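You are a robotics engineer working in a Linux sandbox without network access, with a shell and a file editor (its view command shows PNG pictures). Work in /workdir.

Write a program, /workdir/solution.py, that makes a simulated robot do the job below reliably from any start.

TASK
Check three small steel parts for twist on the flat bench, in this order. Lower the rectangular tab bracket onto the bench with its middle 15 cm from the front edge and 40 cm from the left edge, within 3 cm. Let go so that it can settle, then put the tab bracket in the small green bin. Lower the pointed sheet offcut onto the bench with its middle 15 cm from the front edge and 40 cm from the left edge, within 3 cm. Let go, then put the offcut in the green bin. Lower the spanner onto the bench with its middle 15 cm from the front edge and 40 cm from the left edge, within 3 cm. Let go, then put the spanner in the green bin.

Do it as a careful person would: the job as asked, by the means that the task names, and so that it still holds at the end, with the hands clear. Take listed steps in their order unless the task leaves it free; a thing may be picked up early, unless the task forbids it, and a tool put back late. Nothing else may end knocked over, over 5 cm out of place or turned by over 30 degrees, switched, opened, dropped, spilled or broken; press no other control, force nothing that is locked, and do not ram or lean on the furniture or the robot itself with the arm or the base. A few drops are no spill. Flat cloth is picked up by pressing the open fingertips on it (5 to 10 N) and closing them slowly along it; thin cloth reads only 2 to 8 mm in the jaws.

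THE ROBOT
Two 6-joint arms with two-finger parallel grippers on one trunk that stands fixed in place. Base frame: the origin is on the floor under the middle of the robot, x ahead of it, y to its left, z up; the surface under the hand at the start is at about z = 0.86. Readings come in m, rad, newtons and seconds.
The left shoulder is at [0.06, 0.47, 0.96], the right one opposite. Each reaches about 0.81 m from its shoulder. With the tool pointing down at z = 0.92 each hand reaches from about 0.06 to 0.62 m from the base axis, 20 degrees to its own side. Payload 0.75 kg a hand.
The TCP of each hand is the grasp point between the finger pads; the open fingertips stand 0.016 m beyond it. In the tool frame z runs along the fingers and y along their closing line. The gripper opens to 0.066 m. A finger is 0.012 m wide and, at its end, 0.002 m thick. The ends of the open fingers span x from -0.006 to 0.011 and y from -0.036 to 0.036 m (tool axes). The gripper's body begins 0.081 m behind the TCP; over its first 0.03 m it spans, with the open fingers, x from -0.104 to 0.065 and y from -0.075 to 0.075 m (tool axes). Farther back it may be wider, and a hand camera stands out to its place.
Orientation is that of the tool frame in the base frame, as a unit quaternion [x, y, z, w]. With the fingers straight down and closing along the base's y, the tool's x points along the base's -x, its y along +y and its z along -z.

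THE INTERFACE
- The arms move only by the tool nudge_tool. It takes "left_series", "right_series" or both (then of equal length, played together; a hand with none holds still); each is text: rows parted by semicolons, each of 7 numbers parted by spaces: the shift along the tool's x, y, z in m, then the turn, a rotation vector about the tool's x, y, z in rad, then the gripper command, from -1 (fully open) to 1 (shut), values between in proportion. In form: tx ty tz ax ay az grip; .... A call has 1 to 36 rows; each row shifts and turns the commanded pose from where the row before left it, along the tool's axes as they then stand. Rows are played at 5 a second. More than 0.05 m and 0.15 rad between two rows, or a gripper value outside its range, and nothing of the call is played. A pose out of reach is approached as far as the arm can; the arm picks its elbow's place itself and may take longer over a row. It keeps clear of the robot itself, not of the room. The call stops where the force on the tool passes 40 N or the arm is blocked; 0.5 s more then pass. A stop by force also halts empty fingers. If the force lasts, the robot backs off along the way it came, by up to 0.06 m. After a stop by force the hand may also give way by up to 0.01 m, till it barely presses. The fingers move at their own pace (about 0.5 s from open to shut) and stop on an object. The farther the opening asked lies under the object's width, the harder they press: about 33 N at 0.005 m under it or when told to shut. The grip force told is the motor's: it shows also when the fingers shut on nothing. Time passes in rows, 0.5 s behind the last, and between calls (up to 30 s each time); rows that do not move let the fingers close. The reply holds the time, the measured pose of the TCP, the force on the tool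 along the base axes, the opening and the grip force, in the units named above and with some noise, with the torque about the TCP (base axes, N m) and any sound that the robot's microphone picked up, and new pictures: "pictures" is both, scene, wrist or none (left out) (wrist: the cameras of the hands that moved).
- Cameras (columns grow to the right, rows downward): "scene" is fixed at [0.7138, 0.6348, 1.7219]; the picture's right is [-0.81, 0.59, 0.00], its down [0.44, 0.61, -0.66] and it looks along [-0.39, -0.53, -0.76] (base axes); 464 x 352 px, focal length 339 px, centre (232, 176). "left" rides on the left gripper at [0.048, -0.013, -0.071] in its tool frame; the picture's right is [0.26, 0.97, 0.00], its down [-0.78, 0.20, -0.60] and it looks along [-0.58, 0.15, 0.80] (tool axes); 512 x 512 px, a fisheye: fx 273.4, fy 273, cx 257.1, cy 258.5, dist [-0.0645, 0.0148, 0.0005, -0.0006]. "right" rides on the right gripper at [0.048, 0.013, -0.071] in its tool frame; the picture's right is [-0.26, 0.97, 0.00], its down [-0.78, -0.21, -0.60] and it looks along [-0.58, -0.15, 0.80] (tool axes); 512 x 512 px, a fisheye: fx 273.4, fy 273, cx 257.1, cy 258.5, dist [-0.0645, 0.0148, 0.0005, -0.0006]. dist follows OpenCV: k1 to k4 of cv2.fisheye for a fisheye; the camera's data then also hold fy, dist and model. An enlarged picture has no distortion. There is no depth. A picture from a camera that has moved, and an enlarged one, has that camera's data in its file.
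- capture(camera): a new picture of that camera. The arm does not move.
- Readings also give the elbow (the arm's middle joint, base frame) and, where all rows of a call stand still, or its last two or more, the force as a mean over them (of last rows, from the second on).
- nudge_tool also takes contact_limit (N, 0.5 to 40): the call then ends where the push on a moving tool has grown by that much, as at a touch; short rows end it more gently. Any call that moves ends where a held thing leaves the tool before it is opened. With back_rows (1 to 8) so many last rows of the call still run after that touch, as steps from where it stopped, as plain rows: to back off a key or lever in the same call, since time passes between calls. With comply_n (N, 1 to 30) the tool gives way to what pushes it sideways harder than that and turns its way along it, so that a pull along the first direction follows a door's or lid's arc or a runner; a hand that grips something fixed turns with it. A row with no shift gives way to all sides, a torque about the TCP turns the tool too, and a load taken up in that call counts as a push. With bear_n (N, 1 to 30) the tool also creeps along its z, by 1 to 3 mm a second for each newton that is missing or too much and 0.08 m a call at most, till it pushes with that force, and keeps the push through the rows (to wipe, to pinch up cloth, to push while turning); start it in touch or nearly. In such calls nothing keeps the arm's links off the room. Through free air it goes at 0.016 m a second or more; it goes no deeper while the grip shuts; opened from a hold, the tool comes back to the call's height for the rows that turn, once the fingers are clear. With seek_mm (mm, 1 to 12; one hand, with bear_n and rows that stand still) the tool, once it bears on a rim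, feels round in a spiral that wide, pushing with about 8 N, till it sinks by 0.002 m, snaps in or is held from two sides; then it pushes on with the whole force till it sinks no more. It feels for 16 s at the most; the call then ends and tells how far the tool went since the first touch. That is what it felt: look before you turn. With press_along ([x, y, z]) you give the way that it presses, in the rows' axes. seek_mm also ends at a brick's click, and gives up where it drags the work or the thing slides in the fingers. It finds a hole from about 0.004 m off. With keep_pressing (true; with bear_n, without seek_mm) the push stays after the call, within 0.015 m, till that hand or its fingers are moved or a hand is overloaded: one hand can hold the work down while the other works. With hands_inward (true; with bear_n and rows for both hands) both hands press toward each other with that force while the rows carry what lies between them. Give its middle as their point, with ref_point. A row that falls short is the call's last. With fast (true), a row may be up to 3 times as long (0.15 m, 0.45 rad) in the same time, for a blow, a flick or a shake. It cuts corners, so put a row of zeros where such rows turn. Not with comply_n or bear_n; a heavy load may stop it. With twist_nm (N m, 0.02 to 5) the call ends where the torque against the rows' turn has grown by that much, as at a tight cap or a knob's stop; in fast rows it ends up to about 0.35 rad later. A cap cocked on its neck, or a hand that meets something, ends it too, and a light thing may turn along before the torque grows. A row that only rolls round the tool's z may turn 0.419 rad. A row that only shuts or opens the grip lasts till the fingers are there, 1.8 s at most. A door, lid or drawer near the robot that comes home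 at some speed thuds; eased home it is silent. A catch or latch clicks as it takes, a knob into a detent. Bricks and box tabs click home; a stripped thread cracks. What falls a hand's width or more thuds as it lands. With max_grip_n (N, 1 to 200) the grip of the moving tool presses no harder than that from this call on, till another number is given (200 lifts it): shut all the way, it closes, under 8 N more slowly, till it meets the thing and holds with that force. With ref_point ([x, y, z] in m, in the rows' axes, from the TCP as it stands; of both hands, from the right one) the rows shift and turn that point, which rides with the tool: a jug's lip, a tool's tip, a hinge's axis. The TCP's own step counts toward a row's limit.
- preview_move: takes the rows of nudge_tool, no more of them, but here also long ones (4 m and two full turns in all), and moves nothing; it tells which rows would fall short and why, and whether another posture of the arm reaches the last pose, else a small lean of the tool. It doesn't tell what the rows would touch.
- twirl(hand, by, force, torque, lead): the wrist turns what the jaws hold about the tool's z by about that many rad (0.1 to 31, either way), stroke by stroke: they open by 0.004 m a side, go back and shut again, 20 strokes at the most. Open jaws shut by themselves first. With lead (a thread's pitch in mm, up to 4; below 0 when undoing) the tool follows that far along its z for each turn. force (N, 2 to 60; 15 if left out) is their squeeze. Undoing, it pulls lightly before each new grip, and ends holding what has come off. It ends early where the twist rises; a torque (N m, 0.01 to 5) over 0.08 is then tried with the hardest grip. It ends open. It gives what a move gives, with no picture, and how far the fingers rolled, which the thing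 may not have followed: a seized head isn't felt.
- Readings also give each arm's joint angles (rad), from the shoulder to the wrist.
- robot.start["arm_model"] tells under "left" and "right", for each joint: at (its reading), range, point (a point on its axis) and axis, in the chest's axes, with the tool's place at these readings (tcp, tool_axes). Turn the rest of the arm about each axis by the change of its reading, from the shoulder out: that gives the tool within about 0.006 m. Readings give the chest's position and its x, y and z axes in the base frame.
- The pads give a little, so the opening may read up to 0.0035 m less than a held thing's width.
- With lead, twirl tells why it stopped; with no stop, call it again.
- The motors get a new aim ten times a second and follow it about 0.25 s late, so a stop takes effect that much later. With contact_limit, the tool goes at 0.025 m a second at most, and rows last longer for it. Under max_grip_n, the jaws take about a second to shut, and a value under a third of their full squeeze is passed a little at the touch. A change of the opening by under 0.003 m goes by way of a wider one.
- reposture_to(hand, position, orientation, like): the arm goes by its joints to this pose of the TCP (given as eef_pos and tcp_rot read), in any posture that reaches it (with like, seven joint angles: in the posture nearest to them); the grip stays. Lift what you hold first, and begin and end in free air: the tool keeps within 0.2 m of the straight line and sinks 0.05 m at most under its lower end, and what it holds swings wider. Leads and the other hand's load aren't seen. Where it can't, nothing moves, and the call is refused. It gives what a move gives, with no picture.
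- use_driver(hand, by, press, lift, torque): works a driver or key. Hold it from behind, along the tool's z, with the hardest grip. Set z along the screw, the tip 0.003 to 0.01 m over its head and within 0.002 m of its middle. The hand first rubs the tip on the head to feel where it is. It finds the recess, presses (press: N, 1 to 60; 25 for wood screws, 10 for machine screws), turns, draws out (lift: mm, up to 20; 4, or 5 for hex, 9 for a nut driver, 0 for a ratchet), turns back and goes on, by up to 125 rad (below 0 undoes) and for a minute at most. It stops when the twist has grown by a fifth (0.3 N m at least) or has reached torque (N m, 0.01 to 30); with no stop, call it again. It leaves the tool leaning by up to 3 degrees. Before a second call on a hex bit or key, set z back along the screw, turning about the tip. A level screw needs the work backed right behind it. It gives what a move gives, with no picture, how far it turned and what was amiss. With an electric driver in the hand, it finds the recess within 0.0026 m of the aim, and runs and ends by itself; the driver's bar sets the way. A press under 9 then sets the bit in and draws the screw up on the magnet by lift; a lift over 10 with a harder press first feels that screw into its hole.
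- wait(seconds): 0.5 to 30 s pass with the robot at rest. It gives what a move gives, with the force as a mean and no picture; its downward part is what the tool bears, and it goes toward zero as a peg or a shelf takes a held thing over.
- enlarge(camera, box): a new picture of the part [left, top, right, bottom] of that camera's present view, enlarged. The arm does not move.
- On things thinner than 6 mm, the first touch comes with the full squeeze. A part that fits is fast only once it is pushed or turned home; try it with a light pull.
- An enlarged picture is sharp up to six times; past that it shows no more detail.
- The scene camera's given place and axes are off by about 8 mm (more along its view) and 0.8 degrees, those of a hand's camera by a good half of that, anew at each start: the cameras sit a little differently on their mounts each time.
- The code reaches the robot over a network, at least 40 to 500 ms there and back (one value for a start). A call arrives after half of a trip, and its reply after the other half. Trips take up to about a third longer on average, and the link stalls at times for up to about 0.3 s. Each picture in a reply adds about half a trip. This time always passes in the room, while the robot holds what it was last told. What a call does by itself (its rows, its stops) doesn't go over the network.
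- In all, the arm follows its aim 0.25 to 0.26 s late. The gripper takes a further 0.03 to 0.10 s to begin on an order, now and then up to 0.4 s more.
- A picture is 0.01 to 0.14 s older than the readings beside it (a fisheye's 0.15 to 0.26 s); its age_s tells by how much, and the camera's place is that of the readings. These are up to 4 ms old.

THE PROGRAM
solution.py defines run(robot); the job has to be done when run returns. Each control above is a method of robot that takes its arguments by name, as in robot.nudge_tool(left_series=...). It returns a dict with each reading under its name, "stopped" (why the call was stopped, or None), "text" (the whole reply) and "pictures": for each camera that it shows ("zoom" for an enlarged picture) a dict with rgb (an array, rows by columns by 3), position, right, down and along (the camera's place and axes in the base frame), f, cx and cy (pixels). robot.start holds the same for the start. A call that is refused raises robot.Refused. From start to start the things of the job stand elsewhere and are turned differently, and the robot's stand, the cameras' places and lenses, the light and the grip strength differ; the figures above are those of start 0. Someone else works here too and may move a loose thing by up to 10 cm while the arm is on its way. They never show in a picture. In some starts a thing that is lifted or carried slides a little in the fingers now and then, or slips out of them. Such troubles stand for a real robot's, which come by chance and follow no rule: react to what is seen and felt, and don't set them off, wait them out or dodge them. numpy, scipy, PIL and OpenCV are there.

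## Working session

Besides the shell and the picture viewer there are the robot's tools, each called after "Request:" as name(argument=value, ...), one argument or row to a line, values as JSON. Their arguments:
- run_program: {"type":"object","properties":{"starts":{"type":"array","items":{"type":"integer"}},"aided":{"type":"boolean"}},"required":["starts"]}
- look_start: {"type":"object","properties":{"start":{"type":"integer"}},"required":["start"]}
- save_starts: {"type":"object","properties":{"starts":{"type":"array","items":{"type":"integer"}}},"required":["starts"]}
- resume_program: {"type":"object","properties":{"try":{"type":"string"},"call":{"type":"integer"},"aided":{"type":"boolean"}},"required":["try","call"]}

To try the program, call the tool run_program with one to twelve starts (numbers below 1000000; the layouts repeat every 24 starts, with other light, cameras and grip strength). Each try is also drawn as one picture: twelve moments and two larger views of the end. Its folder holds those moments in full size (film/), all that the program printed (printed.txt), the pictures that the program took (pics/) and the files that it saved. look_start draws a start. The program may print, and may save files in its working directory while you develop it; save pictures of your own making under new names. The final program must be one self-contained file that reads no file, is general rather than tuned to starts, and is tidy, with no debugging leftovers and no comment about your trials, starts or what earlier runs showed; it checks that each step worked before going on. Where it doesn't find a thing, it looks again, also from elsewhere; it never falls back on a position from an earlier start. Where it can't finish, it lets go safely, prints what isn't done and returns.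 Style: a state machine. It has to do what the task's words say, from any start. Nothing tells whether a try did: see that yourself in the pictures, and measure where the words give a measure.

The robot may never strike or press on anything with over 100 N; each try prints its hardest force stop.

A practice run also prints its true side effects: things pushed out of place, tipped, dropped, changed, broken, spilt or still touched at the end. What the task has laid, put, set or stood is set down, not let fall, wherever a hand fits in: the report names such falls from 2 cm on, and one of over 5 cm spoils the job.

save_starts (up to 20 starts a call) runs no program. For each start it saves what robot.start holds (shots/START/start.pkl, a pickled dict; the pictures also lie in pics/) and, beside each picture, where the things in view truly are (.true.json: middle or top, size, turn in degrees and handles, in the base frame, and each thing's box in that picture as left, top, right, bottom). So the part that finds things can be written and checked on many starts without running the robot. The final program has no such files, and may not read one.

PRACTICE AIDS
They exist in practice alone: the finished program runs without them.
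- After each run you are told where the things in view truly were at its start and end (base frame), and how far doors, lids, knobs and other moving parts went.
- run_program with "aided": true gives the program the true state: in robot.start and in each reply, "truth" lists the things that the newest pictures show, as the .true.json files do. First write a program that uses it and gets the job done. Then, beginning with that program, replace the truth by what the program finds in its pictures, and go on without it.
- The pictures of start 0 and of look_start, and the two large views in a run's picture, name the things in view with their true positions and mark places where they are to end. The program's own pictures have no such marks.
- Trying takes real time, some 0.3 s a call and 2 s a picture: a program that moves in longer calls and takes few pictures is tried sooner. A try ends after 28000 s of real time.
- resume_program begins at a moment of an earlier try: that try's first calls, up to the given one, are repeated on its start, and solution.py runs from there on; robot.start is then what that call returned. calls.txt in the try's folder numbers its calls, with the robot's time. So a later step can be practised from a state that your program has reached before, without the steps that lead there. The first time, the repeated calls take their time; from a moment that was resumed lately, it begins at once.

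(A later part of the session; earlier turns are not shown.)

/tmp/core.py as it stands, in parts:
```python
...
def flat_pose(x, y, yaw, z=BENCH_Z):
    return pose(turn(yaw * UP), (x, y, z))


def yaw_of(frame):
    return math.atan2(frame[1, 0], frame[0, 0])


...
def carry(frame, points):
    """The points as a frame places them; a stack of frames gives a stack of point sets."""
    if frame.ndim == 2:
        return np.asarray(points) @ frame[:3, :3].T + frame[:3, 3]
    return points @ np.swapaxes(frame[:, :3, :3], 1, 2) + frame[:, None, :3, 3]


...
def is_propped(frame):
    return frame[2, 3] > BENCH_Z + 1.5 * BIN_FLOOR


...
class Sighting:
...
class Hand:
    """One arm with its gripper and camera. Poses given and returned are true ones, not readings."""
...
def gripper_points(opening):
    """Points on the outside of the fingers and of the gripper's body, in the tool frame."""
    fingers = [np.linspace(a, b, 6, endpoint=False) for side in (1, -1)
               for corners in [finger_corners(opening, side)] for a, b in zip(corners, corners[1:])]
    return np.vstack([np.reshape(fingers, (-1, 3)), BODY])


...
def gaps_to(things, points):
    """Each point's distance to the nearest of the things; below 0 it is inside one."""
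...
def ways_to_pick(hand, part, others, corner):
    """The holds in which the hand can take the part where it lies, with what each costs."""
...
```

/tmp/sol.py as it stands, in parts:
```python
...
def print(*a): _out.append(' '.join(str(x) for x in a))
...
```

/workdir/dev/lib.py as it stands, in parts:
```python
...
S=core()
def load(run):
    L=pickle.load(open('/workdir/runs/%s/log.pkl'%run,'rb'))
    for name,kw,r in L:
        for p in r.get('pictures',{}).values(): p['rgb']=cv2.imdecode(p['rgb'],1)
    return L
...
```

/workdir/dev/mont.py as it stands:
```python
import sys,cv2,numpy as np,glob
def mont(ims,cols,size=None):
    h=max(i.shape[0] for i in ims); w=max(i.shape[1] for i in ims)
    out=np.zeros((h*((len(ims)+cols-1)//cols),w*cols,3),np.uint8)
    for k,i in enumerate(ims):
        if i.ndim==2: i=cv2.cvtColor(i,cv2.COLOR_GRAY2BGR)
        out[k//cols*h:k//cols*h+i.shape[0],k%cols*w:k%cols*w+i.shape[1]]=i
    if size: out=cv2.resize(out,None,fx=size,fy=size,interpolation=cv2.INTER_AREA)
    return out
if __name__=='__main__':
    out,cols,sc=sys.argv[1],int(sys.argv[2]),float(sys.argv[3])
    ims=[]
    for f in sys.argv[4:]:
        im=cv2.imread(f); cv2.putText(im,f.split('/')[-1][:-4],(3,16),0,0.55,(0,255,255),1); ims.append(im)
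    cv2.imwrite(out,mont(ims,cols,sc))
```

```bash
cd /workdir; cat src/c_find.py; cat dev/drop.py; cat dev/dl2.py; cat dev/tail.py; cat dev/build.sh
```

```text
# ---------------------------------------------------------------- shapes

def line(start, end, step=0.003):
    """Points along an edge, each with the edge's direction."""
    start, way = np.array(start), np.subtract(end, start)
    count = max(2, round(np.linalg.norm(way) / step))
    return np.array([(*(start + way * (k + 1) / (count + 1)), *unit(way)) for k in range(count)])


def lines(corners, z, step=0.003):
    return [line((*a, z), (*b, z), step) for a, b in zip(corners, corners[1:])]


def arc(x, y, radius, z, start, end, count):
    return np.array([(x + radius * math.cos(a), y + radius * math.sin(a), z, -math.sin(a), math.cos(a), 0)
                     for a in np.linspace(start, end, count)])


def rectangle(half_length, half_width):
    return [(sx * half_length, sy * half_width) for sx, sy in ((-1, -1), (1, -1), (1, 1), (-1, 1), (-1, -1))]


@dataclass
class Grip:
    point: tuple          # the middle of what the fingers take
    closing: float        # the direction in which they close
    width: float
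    landing: float = 0.0  # the height of what the fingertips come down on
    cost: float = 0.0


@dataclass(eq=False)
class Shape:
    """The model of a thing. Its frame is on the ground under its middle."""
    name: str
    level: float          # the height of most of its edges
    needs: float          # the least quality of a sighting that is believed
    edges: list           # groups of edge points that the search goes by
    details: list         # more such groups, for the fit
    blocks: list          # the room it takes: x from, x to, y from, y to, top
    grips: list
    spare_grips: tuple = ()   # for when something is in the way of the others

    def __post_init__(self):
        self.points = np.vstack(self.edges + self.details)[:, :3]
        self.outline = np.vstack([self.points[::2], self.points[1::2] * (1, 1, 0)])
        self.footprint = np.array([(x, y, 0) for x0, x1, y0, y1, _ in self.blocks for x, y in itertools.product(
            *(np.linspace(a, b, 2 + int((b - a) / 0.009)) for a, b in ((x0, x1), (y0, y1))))])
        self.radius = np.linalg.norm(self.points[:, :2], axis=1).max()

    @property
    def long(self):
        return self.radius > BIN_INSIDE[1]


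BIN_TOP, BIN_FLOOR = 0.06, 0.005
BIN_OUTSIDE, BIN_INSIDE = np.array([0.095, 0.070]), np.array([0.083, 0.058])
BIN = Shape(
    "bin", BIN_TOP, 0.75,
    [np.vstack(pair) for pair in zip(*(lines(rectangle(*half), BIN_TOP, 0.01) for half in (BIN_OUTSIDE, BIN_INSIDE)))],
    [],
    [(-0.095, -0.083, -0.07, 0.07, BIN_TOP), (0.083, 0.095, -0.07, 0.07, BIN_TOP),
     (-0.095, 0.095, -0.07, -0.058, BIN_TOP), (-0.095, 0.095, 0.058, 0.07, BIN_TOP)],
    [])
BRACKET = Shape(
    "bracket", 0.003, 0.7,
    lines([(0.031, 0.016), (-0.035, 0.016), (-0.035, -0.016), (0.031, -0.016)], 0.003)
    + [arc(-0.019, 0, 0.0045, 0.003, 0, 5.5, 8)],
    [np.vstack([line((x, -0.012, 0.022), (x, 0.012, 0.022)) for x in (0.032, 0.035)])],
    [(-0.035, 0.035, -0.016, 0.016, 0.003), (0.032, 0.035, -0.016, 0.016, 0.022)],
    [Grip((0.0335, 0, 0.012), 0, 0.003, 0.003), Grip((0.006, 0, 0.002), math.pi / 2, 0.032, cost=0.3)])
OFFCUT = Shape(
    "offcut", 0.002, 0.75,
    lines([(-0.0345, -0.0125), (0.0375, -0.0155), (0.0225, 0.0155), (-0.0345, -0.0112)], 0.002),
    [],
    [(-0.0375, 0.0, -0.015, 0.005, 0.002), (0.0, 0.0375, -0.0155, 0.0155, 0.002),
     (-0.038, -0.036, -0.0135, -0.0075, 0.012)],
    [Grip((-0.037, -0.0105, 0.007), 0, 0.002, 0.002), Grip((0.0, -0.005, 0.001), math.radians(101), 0.018, cost=0.8)])
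SHANK = np.array([(-0.064, 0.0061, -0.0062), (-0.03, 0.0060, -0.0061), (0.0, 0.0062, -0.0064),
                  (0.036, 0.0066, -0.0071), (0.056, 0.0076, -0.0084)])
SPANNER = Shape(
    "spanner", 0.005, 0.58,
    [np.vstack(lines(SHANK[:, (0, side)], 0.004, 0.005)) for side in (1, 2)]
    + [arc(-0.0765, 0, 0.0104, 0.007, 0.5, math.tau - 0.5, 14),
       np.vstack([arc(0.0743, 0.0013, 0.0149, 0.005, *span, 6) for span in ((1.0, 2.3), (-2.2, -0.7))])],
    [arc(-0.0765, 0, 0.007, 0.008, 0, 5.7, 10),
     np.vstack([line((0.071, 0.0074, 0.005), (0.083, 0.0104, 0.005)),
                line((0.073, -0.0057, 0.005), (0.087, -0.0021, 0.005))])],
    [(-0.087, -0.066, -0.0105, 0.0105, 0.009), (-0.066, 0.06, -0.008, 0.008, 0.006),
     (0.06, 0.087, -0.015, 0.016, 0.007)],
    [Grip((x, 0, 0.003), math.pi / 2, 0.014, cost=cost) for x, cost in ((0.004, 0.0), (-0.011, 0.4), (0.019, 0.4))],
    tuple(Grip((x, 0, 0.003), math.pi / 2, 0.014, cost=25 * abs(x)) for x in (-0.055, -0.04, -0.025, 0.034, 0.048)))
SHAPES = {shape.name: shape for shape in (BIN, BRACKET, OFFCUT, SPANNER)}
PARTS = ("bracket", "offcut", "spanner")


# ---------------------------------------------------------------- finding things

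DIRECTIONS = 16
LAYER = 0.005          # the spacing of the levels on which edges are looked for
# How freely a fit may turn about and shift along x, y and z.
ON_BENCH = np.array([1e-4, 1e-4, 0.2, 0.01, 0.01, 1e-5])
ROUGHLY_ON_BENCH = np.array([0.003, 0.003, 0.2, 0.01, 0.01, 0.001])
PROPPED = np.array([0.1, 0.04, 0.2, 0.01, 0.01, 0.003])
IN_FINGERS = np.array([0.003, 0.03, 0.005, 0.003, 0.0005, 0.0005])


def is_propped(frame):
    return frame[2, 3] > BENCH_Z + 1.5 * BIN_FLOOR


@dataclass
class Sighting:
    shape: Shape
    frame: np.ndarray
    quality: float        # the share of the visible edges that were found
    seen: float           # the share of the edges that were in view

    @property
    def place(self):
        return self.frame[:2, 3]

    @property
    def propped(self):
        return is_propped(self.frame)


def edge_maps(views, grid):
    """For each direction, how clearly an edge runs that way near each second cell of the grid."""
    total, weights = np.zeros((DIRECTIONS, *grid.shape), np.float32), np.zeros(grid.shape, np.float32)
    for view in views:
        pixels, grain = view.pixels(grid.points), view.grain(grid.points)
        weight = cv2.erode((view.sees(pixels) & (grain < 0.0025)).astype(np.uint8), np.ones((3, 3))) / (1e3 * grain)
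        picture = blur(view.sample(view.smooth, pixels), 0.6)
        along_x, along_y = (cv2.Sobel(picture, cv2.CV_32F, k, 1 - k) / 8 for k in (0, 1))
        energy = (along_x ** 2 + along_y ** 2).mean(2) + 1e-9
        cosine, sine = (along_y ** 2 - along_x ** 2).mean(2) / energy, -2 * (along_x * along_y).mean(2) / energy
        strength = (np.clip((np.sqrt(energy) - 0.04) / 0.1, 0, 1) * weight).astype(np.float32)
        for k, angle in enumerate(np.arange(DIRECTIONS) * math.tau / DIRECTIONS):
            total[k] += strength * np.maximum(cosine * math.cos(angle) + sine * math.sin(angle), 0) ** 3
        weights += weight
    maps = np.where(weights > 0, total / (weights + 1e-9), 0.3)
    return [cv2.dilate(layer, np.ones((3, 3)))[::2, ::2].copy() for layer in maps]


def propped_rests(shape):
    """The heights and slopes at which a long part may come to rest on the bin or against it."""
    ends = itertools.product(np.arange(0, BIN_TOP + 0.05, 1.5 * LAYER), repeat=2)
    return [pose(turn((0, math.asin((a - b) / (2 * shape.radius)), 0)), (0, 0, (a + b) / 2)) for a, b in ends
            if max(a, b) > 0.025 and (a + b) / 2 < BIN_TOP + 0.002]


def candidates(views, shape, low, high, rests, count):
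    """The poses between low and high where the shape's outline, in one of these rests, fits the pictures best."""
    rim = math.ceil(shape.radius / 0.002) + 1
    maps = functools.cache(lambda layer: edge_maps(views, Grid(
        low - 0.002 * rim, high + 0.002 * rim, 0.001, BENCH_Z + shape.level + layer * LAYER)))
    rows, columns = np.subtract(maps(0)[0].shape, 2 * rim)
    frames = [pose(turn(yaw * UP)) @ rest for rest in rests for yaw in np.arange(0, math.tau, 0.0024 / shape.radius)]
    best, best_frame = np.zeros((rows, columns), np.float32), np.zeros((rows, columns), int)
    for index, frame in enumerate(frames):
        scores = []
        for edge in shape.edges:
            cells = np.rint(carry(frame, edge[:, :3] * (1, 1, 0)) / (0.002, 0.002, LAYER)).astype(int) + (rim, rim, 0)
            ways = np.rint((np.arctan2(edge[:, 4], edge[:, 3]) + yaw_of(frame)) * DIRECTIONS / math.pi).astype(int)
            scores.append(sum(maps(layer)[k % DIRECTIONS][i:i + rows, j:j + columns]
                              for k, (i, j, layer) in zip(ways.tolist(), cells.tolist())) / len(edge))
        score = 0.65 * np.mean(scores, 0) + 0.35 * np.min(scores, 0)
        best_frame[score > best] = index
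        np.maximum(best, score, out=best)
    peaks = np.argwhere((best == cv2.dilate(best, np.ones((5, 5)))) & (best > 0.25))
    peaks = peaks[np.argsort(-best[tuple(peaks.T)])[:count]]
    return [flat_pose(*(low + 0.002 * peak), 0) @ frames[best_frame[tuple(peak)]] for peak in peaks]


def nearest_edges(view, frame, model, reach):
    """For each model point: the nearest picture edge across it, its normal, and whether it is in view and found."""
    pixels = view.pixels(carry(frame, model[:, :3]))
    along = unit(view.pixels(carry(frame, model[:, :3] + 0.001 * model[:, 3:])) - pixels)
    normal = along[:, ::-1] * (-1, 1)
    offsets = np.arange(-2 * math.ceil(reach) - 3, 2 * math.ceil(reach) + 4) / 2
    across = pixels[:, None] + offsets[:, None] * normal[:, None]
    strips = [view.sample(view.smooth, across + shift * along[:, None]) for shift in (-1.5, 0, 1.5)]
    profile = np.mean(strips, 0)
    slope = np.sqrt(((profile[:, 2:] - profile[:, :-2]) ** 2).mean(2))
    skewed = np.sqrt(((strips[2] - strips[0]) ** 2).mean(2))[:, 2:-2] / 3
    before, here, after = slope[:, :-2], slope[:, 1:-1], slope[:, 2:]
    peak = (here >= before) & (here > after) & (here > 0.07) & (skewed < 0.35 * here) & view.sees(across[:, 2:-2])
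    merit = peak * np.sqrt(np.minimum(here, 0.8))
    merit = merit * np.exp(-0.8 * (offsets[2:-2] / reach) ** 2)
    pick = np.arange(len(model)), merit.argmax(1)
    offset = offsets[2:-2][pick[1]] + (before - after)[pick] / np.minimum((before - 2 * here + after)[pick], -1e-6) / 4
    visible = view.sees(pixels[None])[0]
    return pixels + offset[:, None] * normal, normal, visible, visible & (merit[pick] > 0)


def fit(view, shape, start, freedom=ON_BENCH, axes=None):
    """Moves the shape from start onto the picture's edges, along and about its own axes or the given ones."""
    groups, axes = shape.edges + shape.details, start if axes is None else axes
    model, change = np.vstack(groups), np.zeros(6)
    pixel = np.linalg.norm(start[:3, 3] - view.camera[:3, 3]) / view.lens["f"]

    def placed(values):
        return axes @ nudged(np.eye(4), values * freedom) @ inverse(axes) @ start

    def gaps(values):
        return ((view.pixels(carry(placed(values), model[:, :3])) - targets) * normal).sum(1)

    def misfit(values):
        scaled = 3 * gaps(values)[found] / reach
        return np.r_[np.sign(scaled) * np.sqrt(np.log1p(scaled ** 2)) * reach / 3, values]

    for reach in np.maximum(np.array((0.004, 0.0025, 0.0015, 0.001)) / pixel, 2):
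        targets, normal, visible, found = nearest_edges(view, placed(change), model, reach)
        change = least_squares(misfit, change, max_nfev=8).x
    hits = found & (np.abs(gaps(change)) < max(0.9, 0.0007 / pixel))
    ends = np.cumsum([len(group) for group in groups])[:-1]
    shares = [hit.sum() / shown.sum() for hit, shown in zip(np.split(hits, ends), np.split(visible, ends))
              if shown.mean() > 0.4]
    return Sighting(shape, placed(change), sum(shares) / max(len(shares), 1), len(shares) / len(groups))


def inside(bin_frame, points):
    return np.all(np.abs(carry(inverse(bin_frame), points)[..., :2]) < BIN_INSIDE + 0.003, axis=-1)


def lies_in(bin_frame, part):
    points = carry(part.frame, part.shape.outline if part.propped else [(0, 0, 0)])
    return inside(bin_frame, points).all() and points[:, 2].max() < BENCH_Z + 0.75 * BIN_TOP


def green_share(view, points):
    pixels = view.pixels(points.reshape(1, -1, 3))
    rgb = view.sample(view.rgb, pixels)[view.sees(pixels)]
    return np.count_nonzero(rgb[:, 1] > 1.15 * rgb[:, ::2].mean(1)) / (len(rgb) + 2)


def green_as_bin(view, frame):
    """Checks that the picture is green where the bin would be, and that the green ends at its sides."""
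    eye = carry(inverse(frame), view.camera[:3, 3])
    for side in lines(rectangle(*BIN_OUTSIDE + 0.008), BIN_TOP, 0.008):
        facing_camera = np.cross(eye - side[0, :3], side[0, 3:])[2] > 0
        if green_share(view, carry(frame, side[:, :3] * (1, 1, not facing_camera))) > 0.35:
            return False
    return green_share(view, carry(frame, Grid(-BIN_OUTSIDE, BIN_OUTSIDE, 0.01, BIN_TOP).points)) > 0.45


def fit_propped(view, shape, start):
    """A fit that is free to rise and to slope; one that ends on the bin's green rim counts for nothing."""
    sighting = fit(view, shape, start, PROPPED)
    middle = carry(raised(sighting.frame, shape.level), shape.footprint * (1, 0.4, 0))
    return sighting if green_share(view, middle) < 0.6 else replace(sighting, quality=0.0)


def search(views, shape, low, high, bin_frame=None, rests=()):
    """The best sighting of the shape, flat or in one of these rests, with its middle between low and high, or None."""
    best, best_merit, needs = None, 0.0, shape.needs - 0.1 * bool(rests)
    for frame in candidates(views, shape, np.array(low), np.array(high), [np.eye(4), *rests], 6):
        near = [view for view in views if view.grain(frame[:3, 3]) < 0.0022]
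        if shape is BIN:
            fits = [fit(view, BIN, frame, ROUGHLY_ON_BENCH) for view in near if green_as_bin(view, frame)]
        elif is_propped(frame):
            fits = [fit_propped(view, shape, frame) for view in near]
        else:
            floor = BIN_FLOOR if bin_frame is not None and inside(bin_frame, frame[:3, 3]) else 0.0
            fits = [fit(view, shape, raised(frame, floor)) for view in near]
        fits = sorted((one for one in fits if one.seen > 0.6), key=lambda one: -one.quality * one.seen ** 0.3)
        if fits and fits[0].quality >= needs + 0.15 * (1 - fits[0].seen):
            merit = fits[0].quality * fits[0].seen ** 0.3 + 0.1 * sum(one.quality for one in fits[1:3])
            if merit > best_merit:
                best, best_merit = fits[0], merit
    return best


def find_corner(views):
    """The bench's front left corner, with x toward the back, or None."""
    grid = Grid((0.1, -0.15), (0.7, 0.9), 0.002)
    steps, count = np.zeros((2, *grid.shape), np.float32), np.zeros(grid.shape, np.float32)
    for view in views:
        pixels = view.pixels(grid.points)
        shown = cv2.erode((view.sees(pixels) & (view.grain(grid.points) < 0.004)).astype(np.uint8), np.ones((5, 5)))
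        level = blur(np.log(view.sample(view.grey, pixels) + 10), 1.0)
        steps += shown * np.clip(np.gradient(level), -0.12, 0.12)
        count += shown
    steps /= count + 0.5

    def strongest(step, frames, along):
        cells = (carry(np.array(frames), along)[..., :2] - grid.low) / grid.step
        scores = View.sample(step, cells[..., ::-1]).mean(1)
        return frames[scores.argmax()], scores.max()

    front, front_score = strongest(
        steps[0], [flat_pose(x, 0.25, yaw) for x in np.arange(0.15, 0.5, 0.002) for yaw in np.arange(-0.1, 0.1, 0.005)],
        np.linspace((0, -0.25, 0), (0, 0.25, 0), 50))
    corner, left_score = strongest(-steps[1], [front @ flat_pose(0, y, 0, 0) for y in np.arange(0.15, 0.6, 0.002)],
                                   np.linspace((0.01, 0, 0), (0.19, 0, 0), 30))
    return corner if min(front_score, left_score) > 0.025 else None



# practice harness: lets the spanner fall near the bin's rim to make test states
_DROPS=2; _COLLECT=False
_carry_over=Job.carry_over
def _drop(job):
    if job.name!='spanner' or job.plan.purpose!='bin' or getattr(job,'drops',0)>=_DROPS: return _carry_over(job)
    job.drops=getattr(job,'drops',0)+1
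    rng=np.random.default_rng(int(abs(job.robot.start['left_eef_pos'][0]*1e4+job.robot.start['left_eef_pos'][1]*1e7))+job.drops)
    h=job.hand; way=h.between(h.tool,job.hanging(job.over_goal(0),job.carrying_height()),0.004)
    d=rng.uniform(0.0,0.17)
    p=min(way,key=lambda w:abs(np.linalg.norm(w[:2,3]-job.bin.place)-d))
    h.move(p,step=0.02); h.set_fingers(0.03); print('    DROP',_at(job),'d %.3f'%d)
    if _COLLECT:
        place=(h.tool@job.held)[:2,3]; job.held=None; job.robot.wait(seconds=1)
        out=np.r_[place,0]-h.chain.shoulder*(1,1,0)
        position=h.chain.shoulder*(1,1,0)+unit(out)*np.clip(np.linalg.norm(out),0.25,0.58)
        for roll,height in ((0,.16),(1.2,.13),(-1.2,.13),(0,.19),(1.4,.17),(-1.4,.17)):
            h.move(h.chain.outward_pose(position+(BENCH_Z+height)*UP,math.atan2(out[1],out[0])+roll,0),picture=True)
        _pickle.dump(dict(side=h.side,errors={s:x.errors for s,x in job.hands.items()},bin=job.bin.frame,corner=job.corner,place=place,in_bin={k:v.frame for k,v in job.in_bin.items()},at=_at(job)),open('drop.pkl','wb'))
        job.finish=lambda:None
        return None
    return job.lost
Job.carry_over=_drop
from lib import *
import re
def looks(run):
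    """all look_on_bin events: (call, views, truth, bin frame)"""
    L=pickle.load(open('/workdir/runs/%s/log.pkl'%run,'rb')); E=pickle.load(open('/workdir/runs/%s/ev.pkl'%run,'rb'))
    class R: start=L[0][2]
    out=[]; tr=open('/workdir/runs/%s/trace.txt'%run).read()
    for m in re.finditer(r'\[(\d+)\] look_on_bin spanner (.)\n    search bin',tr):
        k=int(m.group(1)); side='left' if m.group(2)=='l' else 'right'
        e=[e for e in E if e[1]>k and e[0]=='search' and e[3]=='spanner'][0]
        b=[x for x in E if x[1]<=e[1] and x[3]=='bin' and x[4] and x[4][2]>.7][-1][4][1]
        h=S.Hand(R,side); h.errors=e[5]; rs=[dict(r) for _,_,r in L[:e[1]+1] if side in r['pictures']][-3:]
        for r in rs: r['pictures']={s:dict(p,rgb=cv2.imdecode(p['rgb'],1)) for s,p in r['pictures'].items()}
        V=[S.View(h,r) for r in rs]; T=truths(L[:e[1]+1])
        out.append(dict(run=run,call=k,V=V,T=T,bin=S.flat_pose(*b[:2,3],S.yaw_of(b)),found=e[4],place=S.carry(h.true_pose(*h.readings(L[k][2]),h.errors),(0,0,S.TIP))[:2]))
    return out
if __name__=='__main__':
    ims=[]
    for a in sys.argv[1:]:
        run,k=a.split(':'); d=looks(run)[int(k)]; t=d['T']['spanner']; print(a,d['call'],d['place'],t['centre'],t['yaw'],t.get('tilt'),t['foot_top_z'])
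        ims+=[bgr(v) for v in d['V']]
    save([cv2.resize(i,(400,400),interpolation=cv2.INTER_AREA) for i in ims],3)


import pickle as _pickle, traceback as _tb, time as _time, builtins as _bi
np.set_printoptions(precision=4, suppress=True, linewidth=170)
_out=[]
def print(*a): _out.append(' '.join(str(x) for x in a))
class _Logger:
    def __init__(s, robot):
        s.robot=robot; s.Refused=robot.Refused; s.log=[]; s.start=s.note('start',{},robot.start)
    def note(s,name,kw,r):
        c=dict(r); c['pictures']={k:dict(p,rgb=cv2.imencode('.png',p['rgb'])[1]) for k,p in (r.get('pictures') or {}).items()}
        s.log.append((name,kw,c)); s.last=r
        return r
    def __getattr__(s,name):
        f=getattr(s.robot,name)
        return lambda **kw: s.note(name,kw,f(**kw))
_K=np.array([57.3]*3+[1e3]*3); _ev=[]
def _at(job): return len(job.robot.log)-1
def _trace(name):
    f=getattr(Job,name)
    def g(job,*a,**k):
        t=_time.process_time(); n=_at(job)
        print('[%d] %s %s %s'%(n,name,job.name,job.hand.side[0]))
        r=f(job,*a,**k)
        if name=='choose' and job.plan:
            p=job.plan; print('    plan',p.hand.side,p.purpose,'cost %.2f'%p.cost,'grip',p.hold.grip.point,'lean %.0f'%np.degrees(np.arccos(-p.hold.tool[2,2])),'open %.3f'%p.hold.opening,'goal',p.goal[:2,3].round(3),'%.0f'%np.degrees(yaw_of(p.goal)),'cpu %.1f'%(_time.process_time()-t))
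        return r
    g.__name__=name; setattr(Job,name,g)
for _n in 'start find choose approach grasp try_again lift carry_over lost put_back plan_anew give_up find_bin aim_at_bin set_down verify_in_bin verify_on_bench recover look_around look_on_bin look_everywhere'.split():
    if hasattr(Job,_n): _trace(_n)
_search,_fit,_lower,_cal=search,fit,Hand.lower,calibrate
_depth=[0]; _lastfit=[None]; _L=[None]
def search(views,shape,*a):
    name=shape.name; _depth[0]+=1; r=_search(views,shape,*a); _depth[0]-=1
    print('    search',name,len(views),r and '%s %.0f q%.2f s%.2f p%.0f r%.0f'%(r.frame[:3,3].round(4),np.degrees(yaw_of(r.frame)),r.quality,r.seen,*np.degrees(r.frame[2,:2])))
    _ev.append(('search',len(_L[0].log)-1,views[-1].hand.side,name,r and (0,r.frame,r.quality),views[-1].hand.errors)); return r
def fit(view,shape,start,*a,**k):
    r=_fit(view,shape,start,*a,**k)
    if not _depth[0]:
        _lastfit[0]=r
        if len(a)<2: print('    fit',shape.name,'q%.2f s%.2f'%(r.quality,r.seen),(difference(r.frame,start)*_K).round(1))
        _ev.append(('fit',len(_L[0].log)-1,view.hand.side,shape.name,(0,r.frame,r.quality),view.hand.errors))
    return r
def _lw(h,target,*a,**k):
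    n=len(_L[0].log); r=_lower(h,target,*a,**k); print('    lower',r,len(_L[0].log)-n,'calls',(difference(h.tool,target)*_K).round(1),'F',h.reply[h.side+'_contact_force']); return r
Hand.lower=_lw
_touch=Hand.touch
def _tc(h,*a,**k):
    b=h.tool; n=len(_L[0].log); r=_touch(h,*a,**k); print('    touch',r,len(_L[0].log)-n,'calls',(difference(h.tool,b)*_K).round(1),'tip %.1f'%(1e3*(carry(h.tool,(0,0,TIP))[2]-BENCH_Z)),'F',h.reply[h.side+'_contact_force']); return r
Hand.touch=_tc
def calibrate(h,V):
    r=_cal(h,V); print('    cal',r,(h.errors*np.r_[[57.3]*9,[1e3]*3]).round(1)); return r
_sh=Job.still_held
def _shw(job):
    r=_sh(job); e=_lastfit[0]; tips=pose(position=(0,0,TIP))
    print('    in hand q%.2f s%.2f'%(e.quality,e.seen),job.hand.width,job.hand.reply[job.hand.side+'_grip_force'],(difference(inverse(tips)@job.held@job.plan.hold.tool@tips,np.eye(4))*_K).round(1),'h %.0f'%(1e3*(job.hand.tips[2]-BENCH_Z))); return r
Job.still_held=_shw
_run=run
def run(robot):
    L=_L[0]=_Logger(robot); _out.clear(); _ev.clear()
    try: _run(L)
    except Exception: print(_tb.format_exc()[-1200:]); _bi.print(_out[-1])
    finally:
        _pickle.dump(L.log,open('log.pkl','wb')); _pickle.dump(_ev,open('ev.pkl','wb')); open('trace.txt','w').write('\n'.join(_out)+'\n')
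        _T=' '.join(_out); _bi.print('; '.join(o[:60] for o in _out if not o.startswith((' ','[')) and 'is in the bin' not in o and 'has settled' not in o or o.startswith('not'))[-300:], {k:_T.count('] '+k) for k in 'grasp try_again lost put_back plan_anew recover find look_around look_on_bin'.split() if '] '+k in _T})
#!/bin/bash
cd /workdir; cat src/*.py > /tmp/sol.py; [ "$1" != final ] && cat dev/tail.py >> /tmp/sol.py; [ -n "$2" ] && cat $2 >> /tmp/sol.py; python -m py_compile /tmp/sol.py && cp /tmp/sol.py solution.py
```

```bash
cd /workdir; ls runs | tail -40; grep -n -A60 'DROP' runs/028*21/trace.txt | head -120; cat dev/lib.py | head -60
```

```text
025_start183
025_start186
025_start189
025_start190
026_start0
026_start1
026_start10
026_start11
026_start12
026_start13
026_start2
026_start3
026_start4
026_start6
026_start7
026_start8
027_start0
027_start1
027_start10
027_start11
027_start12
027_start13
027_start2
027_start3
027_start4
027_start6
027_start7
027_start8
028_start1
028_start10
028_start11
028_start12
028_start14
028_start15
028_start16
028_start18
028_start2
028_start21
028_start6
028_start7
141:    DROP 169 d 0.087
142-[169] lost spanner l
143-the spanner slipped out of the fingers
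144-[170] find spanner l
145-[170] look_on_bin spanner l
146-    search bin 3 [ 0.3446 -0.0404  0.8608] -109 q0.87 s0.75 p-0 r0
147-    search spanner 3 [0.3633 0.0466 0.919 ] 161 q1.00 s0.67 p1 r2
148-[173] choose spanner l
149-    plan left bin cost 1.89 grip (0.004, 0, 0.003) lean 7 open 0.036 goal [ 0.346 -0.042] 102 cpu 1.5
150-[173] approach spanner l
151-    fit spanner q0.78 s1.00 [ 3.6 -3.1 -1.   0.4 -0.2 -0.2]
152-[174] grasp spanner l
153-    fit spanner q0.75 s1.00 [ 0.7 -0.1  0.1 -0.8 -0.   1.4]
154-    lower None 3 calls [ 0.1  0.3  0.  -1.5  0.4 -0.8] F [0.7, -3.0, 6.3]
155-    fit spanner q0.86 s1.00 [-1.8  0.8  0.1  0.  -0.1  0.5]
156-    touch False 1 calls [ -0.1   0.   -0.1   0.2  -0.2 -11.9] tip 51.7 F [0.2, -2.2, 6.2]
157-    fit spanner q0.89 s1.00 [-0.1  0.  -0.1  0.1 -0.2  0.1]
158-[182] lift spanner l
159-    in hand q0.90 s0.83 0.0122 33.2 [-0.  -0.7 -0.2 -1.9 -0.9 -3. ] h 88
160:    DROP 187 d 0.075
161-[187] lost spanner l
162-the spanner slipped out of the fingers
163-[188] find spanner l
164-[188] look_on_bin spanner l
165-    search bin 3 [ 0.3314 -0.0452  0.8609] 61 q0.93 s0.75 p-0 r0
166-    search spanner 3 [0.3603 0.0299 0.9195] 152 q0.82 s1.00 p-3 r-6
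167-[191] choose spanner l
168-    plan left bin cost 4.88 grip (0.004, 0, 0.003) lean 7 open 0.036 goal [ 0.333 -0.047] 92 cpu 2.2
169-[191] approach spanner l
170-    fit spanner q0.74 s1.00 [ 0.7  0.7 -0.6  0.8 -0.9 -1.2]
171-[192] grasp spanner l
172-    fit spanner q0.82 s1.00 [-1.6  2.   0.1 -0.7 -0.4  2.1]
173-    lower None 5 calls [ 0.1 -0.1 -0.1 -0.   0.9 -0. ] F [-2.8, 5.5, 3.4]
174-    fit spanner q0.91 s1.00 [-2.   1.1 -0.  -0.  -0.1  0.2]
175-    touch False 1 calls [  0.2   0.2  -0.2   0.1  -0.3 -12.5] tip 52.5 F [-8.1, 13.6, -1.4]
176-    fit spanner q0.92 s1.00 [-1.6  0.9 -0.1 -0.2 -0.4  0.6]
177-[202] lift spanner l
178-    in hand q0.75 s0.83 0.0119 33.3 [-0.1 -2.1 -1.  -0.7 -0.6 -3.1] h 82
179-[205] carry_over spanner l
180-    in hand q0.86 s0.83 0.0122 33.7 [-0.1 -0.9 -1.1 -0.6 -0.1 -3.3] h 97
181-[206] aim_at_bin spanner l
182-    fit bin q0.16 s0.75 [-0.  -0.  -0.1  0.2  0.5  0.3]
183-    search bin 1 None
184-[206] look_around spanner l
185-    search bin 1 None
186-    search bin 2 None
187-    search bin 3 None
188-[209] put_back spanner l
189-[209] lift spanner l
190-    in hand q0.84 s0.83 0.0122 33.0 [-0.  -1.  -0.9 -0.4  1.1 -3.2] h 114
191-[209] carry_over spanner l
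192-    in hand q0.56 s1.00 0.0122 33.4 [-0.1 -0.5 -0.8 -0.2 -0.6 -3.8] h 82
193-[210] set_down spanner l
194-    lower None 5 calls [-0.6 -0.5  0.2  1.   0.8 42. ] F [-12.0, 17.2, 16.8]
195-    touch True 2 calls [ 0.8  0.6 -0.  -0.1 -0.5  0.1] tip 53.1 F [-5.1, 9.2, 6.6]
196-    in hand q0.76 s0.83 0.0122 33.2 [-0.  -2.  -0.2 -0.8 -0.5 -3.5] h 53
197-[221] find_bin spanner l
198-[221] look_around spanner l
199-    search bin 1 None
200-    search bin 2 [0.3146 0.0504 0.8606] -136 q0.99 s0.75 p-0 r-0
201-[223] find spanner l
202-[223] look_on_bin spanner l
203-    search bin 3 [0.3152 0.0511 0.8613] 44 q0.88 s0.75 p-0 r0
204-    search spanner 3 [0.3734 0.1194 0.9189] 134 q0.90 s0.83 p-0 r-6
205-[226] choose spanner l
206-    plan left bin cost 1.81 grip (0.019, 0, 0.003) lean 13 open 0.036 goal [0.316 0.049] 75 cpu 1.2
207-[226] approach spanner l
208-    fit spanner q0.82 s1.00 [ 1.3 -1.9  0.3 -1.   1.   0.2]
209-[227] grasp spanner l
210-    fit spanner q0.90 s1.00 [-2.6  1.3 -0.3 -0.6 -0.  -0.3]
211-    lower None 3 calls [-0.1  0.2  0.2 -0.2  0.1 -0. ] F [14.1, -16.8, 1.3]
212-    fit spanner q0.85 s1.00 [-0.4  1.4  0.2 -0.  -0.1  1.3]
213-    touch False 2 calls [ -0.6  -0.6   0.1   0.3  -0.4 -11.1] tip 52.2 F [8.1, -8.7, 2.1]
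214-    fit spanner q0.85 s1.00 [-1.2  1.4 -0.1  0.  -0.2 -0.1]
215-[236] lift spanner l
216-    in hand q0.83 s0.83 0.013 33.3 [-0.   0.3  0.2  0.7 -0.3 -1.7] h 84
217-[238] carry_over spanner l
218-    in hand q0.75 s0.67 0.013 33.1 [-0.   0.7  0.2  1.   0.  -1.8] h 92
219-[239] aim_at_bin spanner l
220-    fit bin q0.69 s0.50 [-0.   0.   1.5 -4.2 -3.2  1. ]
import sys,pickle,glob,time,types,os,math
import numpy as np, cv2
sys.path.insert(0,'/workdir/dev')
from mont import mont
np.set_printoptions(precision=4, suppress=True, linewidth=170)
def core():
    m=types.ModuleType('core'); sys.modules['core']=m
    src=''.join(open(f).read() for f in sorted(glob.glob('/workdir/src/*.py')))
    open('/tmp/core.py','w').write(src)
    exec(compile(src,'/tmp/core.py','exec'),m.__dict__); return m
S=core()
def load(run):
    L=pickle.load(open('/workdir/runs/%s/log.pkl'%run,'rb'))
    for name,kw,r in L:
        for p in r.get('pictures',{}).values(): p['rgb']=cv2.imdecode(p['rgb'],1)
    return L
def truths(L):
    T={}
    for _,_,r in L:
        for t in r.get('truth') or []:
            for k in ('bracket','offcut','spanner','green bin','bench'):
                if k in t['name'] and 'goal' not in t['name']: T[k.split()[-1]]=t
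    return T
def views(L,side):
    class R: start=L[0][2]
    h=S.Hand(R,side)
    return h,[S.View(h,r) for _,_,r in L if side in r.get('pictures',{})]
def bgr(v): return np.ascontiguousarray(v.lens['rgb'][...,::-1])
def save(ims,cols,size=None): cv2.imwrite('/workdir/view/a.png',mont(ims,cols,size))
def calibrated(run,side,L=None):
    L=L or load(run); h,V=views(L,side); e,pl=pickle.load(open('/workdir/runs/%s/cal.pkl'%run,'rb'))[side]
    h.errors=e
    for v,p in zip(V,pl): v.play=p
    for v in V: v.update()
    return h,V,truths(L)
def dots(im,px,k=1,off=(0,0),col=(0,0,255),r=1.2):
    for q in np.reshape(px,(-1,2)): cv2.circle(im,tuple(int(round(((x-o+.5)*k-.5)*16)) for x,o in zip(q,off)),int(r*16),col,-1,cv2.LINE_AA,4)
    return im
def overlay(v,sh,frame,im=None,k=1,off=(0,0),r=1.0):
    im=bgr(v) if im is None else im
    return dots(im,v.pixels(S.carry(frame,sh.points)),k,off,r=r)
def crop(v,sh,frame,size=400,mark=True):
    px=v.pixels(S.carry(frame,sh.points)); c=(px.max(0)+px.min(0))/2; h=np.ptp(px,axis=0).max()*.62+6; k=size/(2*h); o=c-h
    M=np.array([[k,0,-(o[0]-.5)*k-.5],[0,k,-(o[1]-.5)*k-.5]]); im=cv2.warpAffine(bgr(v),M,(size,size),flags=cv2.INTER_CUBIC)
    return dots(im,px,k,o,r=1.1) if mark else im
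```

```bash
cd /workdir/dev; cat > p5.py <<'EOF'
from lib import *
import re
for run in sorted(glob.glob('/workdir/runs/02[678]_*')):
    if not os.path.exists(run+'/trace.txt'): continue
    tr=open(run+'/trace.txt').read(); E=pickle.load(open(run+'/ev.pkl','rb')); L=None
    for m in re.finditer(r'\[(\d+)\] choose spanner (.)\n    plan (\w+) (\w+) cost (\S+) grip \((\S+), 0, 0.003\) lean (\d+) open (\S+)',tr):
        k=int(m.group(1))
        sp=[e for e in E if e[1]<=k and e[3]=='spanner' and e[0]=='search' and e[4]]
        if not sp or not S.is_propped(sp[-1][4][1]): continue
        b=[x for x in E if x[1]<=k and x[3]=='bin' and x[4] and x[4][2]>.7][-1][4][1]
        L=L or pickle.load(open(run+'/log.pkl','rb'))
        class R: start=L[0][2]
        part=S.Sighting(S.SPANNER,sp[-1][4][1],1,1); bin_=S.Sighting(S.BIN,S.flat_pose(*b[:2,3],S.yaw_of(b)),1,1)
        corner=S.flat_pose(0.25,0.6,0)
        out=[]
        h=S.Hand(R,m.group(3))
        ways=S.ways_to_pick(h,part,[bin_],corner)
        def sweep(w):
            tool=part.frame@w.tool
            return S.gaps_to([bin_],S.carry(tool,np.vstack([S.gripper_points(x) for x in np.linspace(0,w.opening,7)]))).min()
        used=[w for w in ways if abs(w.grip.point[0]-float(m.group(6)))<1e-6 and abs(np.degrees(np.arccos(-w.tool[2,2]))-int(m.group(7)))<.6]
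        good=sorted([w for w in ways if sweep(w)>0.002],key=lambda w:w.cost)
        after=tr[m.end():]; nxt=re.findall(r'\] (\w+) spanner',after)[:6]
        print(run[-12:],k,'cost',m.group(5),'x',m.group(6),'lean',m.group(7),'used sweeps',[(round(1e3*sweep(w),1),round(w.cost,2)) for w in used],'n',len(ways),'good',len(good),good and (good[0].grip.point[0],round(good[0].cost,2)),nxt)
EOF
python p5.py
```

```text
Traceback (most recent call last):
  File "/workdir/dev/p5.py", line 21, in <module>
    used=[w for w in ways if abs(w.grip.point[0]-float(m.group(6)))<1e-6 and abs(np.degrees(np.arccos(-w.tool[2,2]))-int(m.group(7)))<.6]
                                                 ~~~~~^^^^^^^^^^^^
ValueError: could not convert string to float: 'np.float64(0.004)'
```

```bash
cd /workdir/dev; sed -i 's/tr=open(run+.\/trace.txt.).read();/tr=re.sub(r"np.float64\\((\\S+?)\\)",r"\\1",open(run+"\/trace.txt").read());/' p5.py; python p5.py
```

```text
s/027_start0 321 cost 0.84 x 0.004 lean 0 used sweeps [(np.float64(15.2), np.float64(0.22)), (np.float64(15.2), np.float64(0.0))] n 114 good 114 (0.004, np.float64(0.0)) ['approach', 'grasp', 'lift', 'carry_over', 'aim_at_bin', 'set_down']
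/027_start13 193 cost 1.33 x 0.004 lean 7 used sweeps [(np.float64(3.3), np.float64(0.45)), (np.float64(3.1), np.float64(0.53))] n 88 good 35 (0.004, np.float64(0.45)) ['approach', 'grasp', 'try_again', 'choose', 'approach', 'grasp']
/027_start13 197 cost 1.96 x 0.015999999999999997 lean 18 used sweeps [] n 88 good 35 (0.004, np.float64(0.45)) ['approach', 'grasp', 'lift', 'lost', 'find', 'look_on_bin']
/027_start13 215 cost 1.22 x 0.004 lean 7 used sweeps [(np.float64(4.2), np.float64(0.33)), (np.float64(2.3), np.float64(0.63)), (np.float64(4.0), np.float64(0.7)), (np.float64(4.0), np.float64(0.41))] n 143 good 74 (0.004, np.float64(0.33)) ['approach', 'grasp', 'lift', 'carry_over', 'aim_at_bin', 'set_down']
s/027_start2 163 cost 1.76 x 0.004 lean 13 used sweeps [(np.float64(22.1), np.float64(0.1)), (np.float64(31.4), np.float64(0.1))] n 96 good 87 (0.004, np.float64(0.0)) ['approach', 'grasp', 'lift', 'lost', 'find', 'look_on_bin']
s/027_start3 206 cost 2.55 x -0.032 lean 7 used sweeps [] n 26 good 14 (-0.04, np.float64(1.04)) ['approach', 'grasp', 'lift', 'carry_over', 'set_down', 'verify_on_bench']
s/027_start6 167 cost 1.10 x 0.004 lean 7 used sweeps [(np.float64(8.9), np.float64(0.03)), (np.float64(8.7), np.float64(0.17))] n 84 good 48 (0.004, np.float64(0.03)) ['approach', 'grasp', 'lift', 'lost', 'find', 'look_on_bin']
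s/027_start7 177 cost 2.88 x -0.02 lean 18 used sweeps [] n 51 good 8 (-0.025, np.float64(1.19)) ['approach', 'grasp', 'try_again', 'choose', 'approach', 'grasp']
s/027_start7 188 cost 3.17 x 0.039999999999999994 lean 7 used sweeps [] n 51 good 8 (-0.025, np.float64(1.19)) ['approach', 'grasp', 'lift', 'carry_over', 'set_down', 'verify_on_bench']
s/028_start1 190 cost 4.93 x -0.025 lean 18 used sweeps [(np.float64(-3.3), np.float64(3.66)), (np.float64(-3.3), np.float64(3.36))] n 70 good 0 [] ['approach', 'try_again', 'find', 'look_on_bin', 'choose', 'approach']
s/028_start1 194 cost 5.19 x 0.004 lean 26 used sweeps [(np.float64(-5.9), np.float64(3.86)), (np.float64(-5.9), np.float64(3.61))] n 68 good 0 [] ['approach', 'try_again', 'find', 'look_on_bin', 'choose', 'approach']
s/028_start1 198 cost 5.44 x 0.004 lean 13 used sweeps [(np.float64(-5.7), np.float64(4.13)), (np.float64(-5.7), np.float64(3.86))] n 68 good 0 [] ['approach', 'try_again', 'find', 'look_on_bin', 'choose', 'approach']
s/028_start1 202 cost 5.18 x -0.011 lean 13 used sweeps [(np.float64(-5.6), np.float64(3.88)), (np.float64(-5.6), np.float64(3.6))] n 66 good 0 [] ['approach', 'try_again', 'find', 'look_on_bin', 'choose', 'approach']
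s/028_start1 206 cost 5.31 x -0.025 lean 18 used sweeps [(np.float64(-3.5), np.float64(3.71)), (np.float64(-3.4), np.float64(3.4))] n 68 good 0 [] ['approach', 'grasp', 'lift', 'carry_over', 'set_down', 'verify_on_bench']
/028_start10 213 cost 0.43 x 0.004 lean 0 used sweeps [(np.float64(12.0), np.float64(0.0))] n 130 good 49 (0.004, np.float64(0.0)) ['approach', 'grasp', 'lift', 'lost', 'find', 'look_on_bin']
/028_start10 230 cost 0.43 x 0.004 lean 0 used sweeps [(np.float64(11.8), np.float64(0.0)), (np.float64(12.2), np.float64(0.27))] n 166 good 87 (0.004, np.float64(0.0)) ['approach', 'try_again', 'find', 'look_on_bin', 'choose', 'approach']
/028_start10 234 cost 0.52 x 0.004 lean 7 used sweeps [(np.float64(11.5), np.float64(0.03)), (np.float64(10.3), np.float64(0.03)), (np.float64(9.4), np.float64(0.33))] n 126 good 44 (0.004, np.float64(0.0)) ['approach', 'grasp', 'lift', 'carry_over', 'aim_at_bin', 'set_down']
/028_start11 234 cost 0.87 x 0.004 lean 0 used sweeps [(np.float64(5.9), np.float64(0.04)), (np.float64(5.4), np.float64(0.04))] n 176 good 99 (0.004, np.float64(0.04)) ['approach', 'grasp', 'try_again', 'find', 'look_on_bin', 'choose']
/028_start11 245 cost 0.63 x -0.011 lean 0 used sweeps [(np.float64(9.0), np.float64(0.45)), (np.float64(8.6), np.float64(0.42))] n 176 good 127 (0.004, np.float64(0.03)) ['approach', 'grasp', 'try_again', 'find', 'look_on_bin', 'choose']
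/028_start11 257 cost 0.76 x -0.011 lean 0 used sweeps [(np.float64(9.4), np.float64(0.45)), (np.float64(8.9), np.float64(0.42))] n 176 good 128 (0.004, np.float64(0.03)) ['approach', 'grasp', 'lift', 'carry_over', 'aim_at_bin', 'look_around']
/028_start15 174 cost 1.37 x 0.034 lean 13 used sweeps [(np.float64(8.4), np.float64(0.96)), (np.float64(4.4), np.float64(1.03)), (np.float64(4.1), np.float64(1.18)), (np.float64(8.2), np.float64(1.11))] n 164 good 100 (-0.025, np.float64(0.63)) ['approach', 'grasp', 'lift', 'lost', 'find', 'look_on_bin']
/028_start15 202 cost 0.81 x 0.004 lean 0 used sweeps [(np.float64(8.0), np.float64(0.0))] n 75 good 57 (0.004, np.float64(0.0)) ['approach', 'grasp', 'lift', 'carry_over', 'aim_at_bin', 'set_down']
/028_start18 203 cost 0.93 x 0.004 lean 0 used sweeps [(np.float64(13.7), np.float64(0.06)), (np.float64(13.7), np.float64(0.02))] n 176 good 106 (0.004, np.float64(0.02)) ['approach', 'grasp', 'try_again', 'find', 'look_on_bin', 'choose']
/028_start18 208 cost 0.97 x 0.004 lean 0 used sweeps [(np.float64(15.4), np.float64(0.06)), (np.float64(15.6), np.float64(0.02))] n 176 good 110 (0.004, np.float64(0.02)) ['approach', 'grasp', 'lift', 'carry_over', 'aim_at_bin', 'set_down']
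s/028_start2 187 cost 1.79 x 0.004 lean 13 used sweeps [(np.float64(24.0), np.float64(0.1)), (np.float64(30.5), np.float64(0.1))] n 85 good 76 (0.004, np.float64(0.0)) ['approach', 'grasp', 'try_again', 'find', 'look_on_bin', 'choose']
s/028_start2 200 cost 1.09 x 0.004 lean 0 used sweeps [(np.float64(30.7), np.float64(0.0))] n 85 good 76 (0.004, np.float64(0.0)) ['approach', 'grasp', 'lift', 'carry_over', 'set_down', 'verify_on_bench']
s/028_start2 245 cost 3.11 x -0.011 lean 26 used sweeps [(np.float64(3.9), np.float64(1.02))] n 9 good 2 (-0.011, np.float64(1.02)) ['approach', 'grasp', 'lift', 'carry_over', 'set_down', 'verify_on_bench']
/028_start21 173 cost 1.89 x 0.004 lean 7 used sweeps [(np.float64(-5.1), np.float64(1.23)), (np.float64(-5.1), np.float64(1.26)), (np.float64(-5.1), np.float64(1.02)), (np.float64(-5.1), np.float64(1.01))] n 125 good 0 [] ['approach', 'grasp', 'lift', 'lost', 'find', 'look_on_bin']
/028_start21 191 cost 4.88 x 0.004 lean 7 used sweeps [(np.float64(-6.0), np.float64(4.26)), (np.float64(-5.7), np.float64(4.1)), (np.float64(-5.7), np.float64(3.84)), (np.float64(-6.0), np.float64(4.0))] n 108 good 0 [] ['approach', 'grasp', 'lift', 'carry_over', 'aim_at_bin', 'look_around']
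/028_start21 226 cost 1.81 x 0.019 lean 13 used sweeps [(np.float64(-5.3), np.float64(1.46)), (np.float64(-5.2), np.float64(1.44))] n 78 good 0 [] ['approach', 'grasp', 'lift', 'carry_over', 'aim_at_bin', 'look_around']
s/028_start6 189 cost 0.97 x 0.004 lean 7 used sweeps [(np.float64(6.8), np.float64(0.11)), (np.float64(6.4), np.float64(0.25))] n 91 good 40 (0.004, np.float64(0.11)) ['approach', 'grasp', 'lift', 'lost', 'find', 'look_on_bin']
s/028_start6 207 cost 0.89 x 0.004 lean 7 used sweeps [(np.float64(7.0), np.float64(0.03)), (np.float64(7.2), np.float64(0.17))] n 85 good 48 (0.004, np.float64(0.03)) ['approach', 'grasp', 'try_again', 'find', 'look_on_bin', 'choose']
s/028_start6 221 cost 1.12 x 0.004 lean 7 used sweeps [(np.float64(7.7), np.float64(0.04)), (np.float64(8.0), np.float64(0.18))] n 79 good 46 (0.004, np.float64(0.04)) ['approach', 'grasp', 'lift', 'carry_over', 'aim_at_bin', 'set_down']
s/028_start7 184 cost 2.71 x 0.019 lean 26 used sweeps [(np.float64(5.0), np.float64(0.91)), (np.float64(5.0), np.float64(0.86))] n 47 good 28 (0.019, np.float64(0.6)) ['approach', 'grasp', 'lift', 'carry_over', 'set_down', 'verify_on_bench']
s/028_start7 232 cost 2.54 x 0.004 lean 13 used sweeps [(np.float64(35.0), np.float64(0.1)), (np.float64(42.6), np.float64(0.11)), (np.float64(42.6), np.float64(0.26)), (np.float64(36.6), np.float64(0.31))] n 176 good 166 (0.004, np.float64(0.0)) ['approach', 'grasp', 'lift', 'carry_over', 'aim_at_bin', 'plan_anew']
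```

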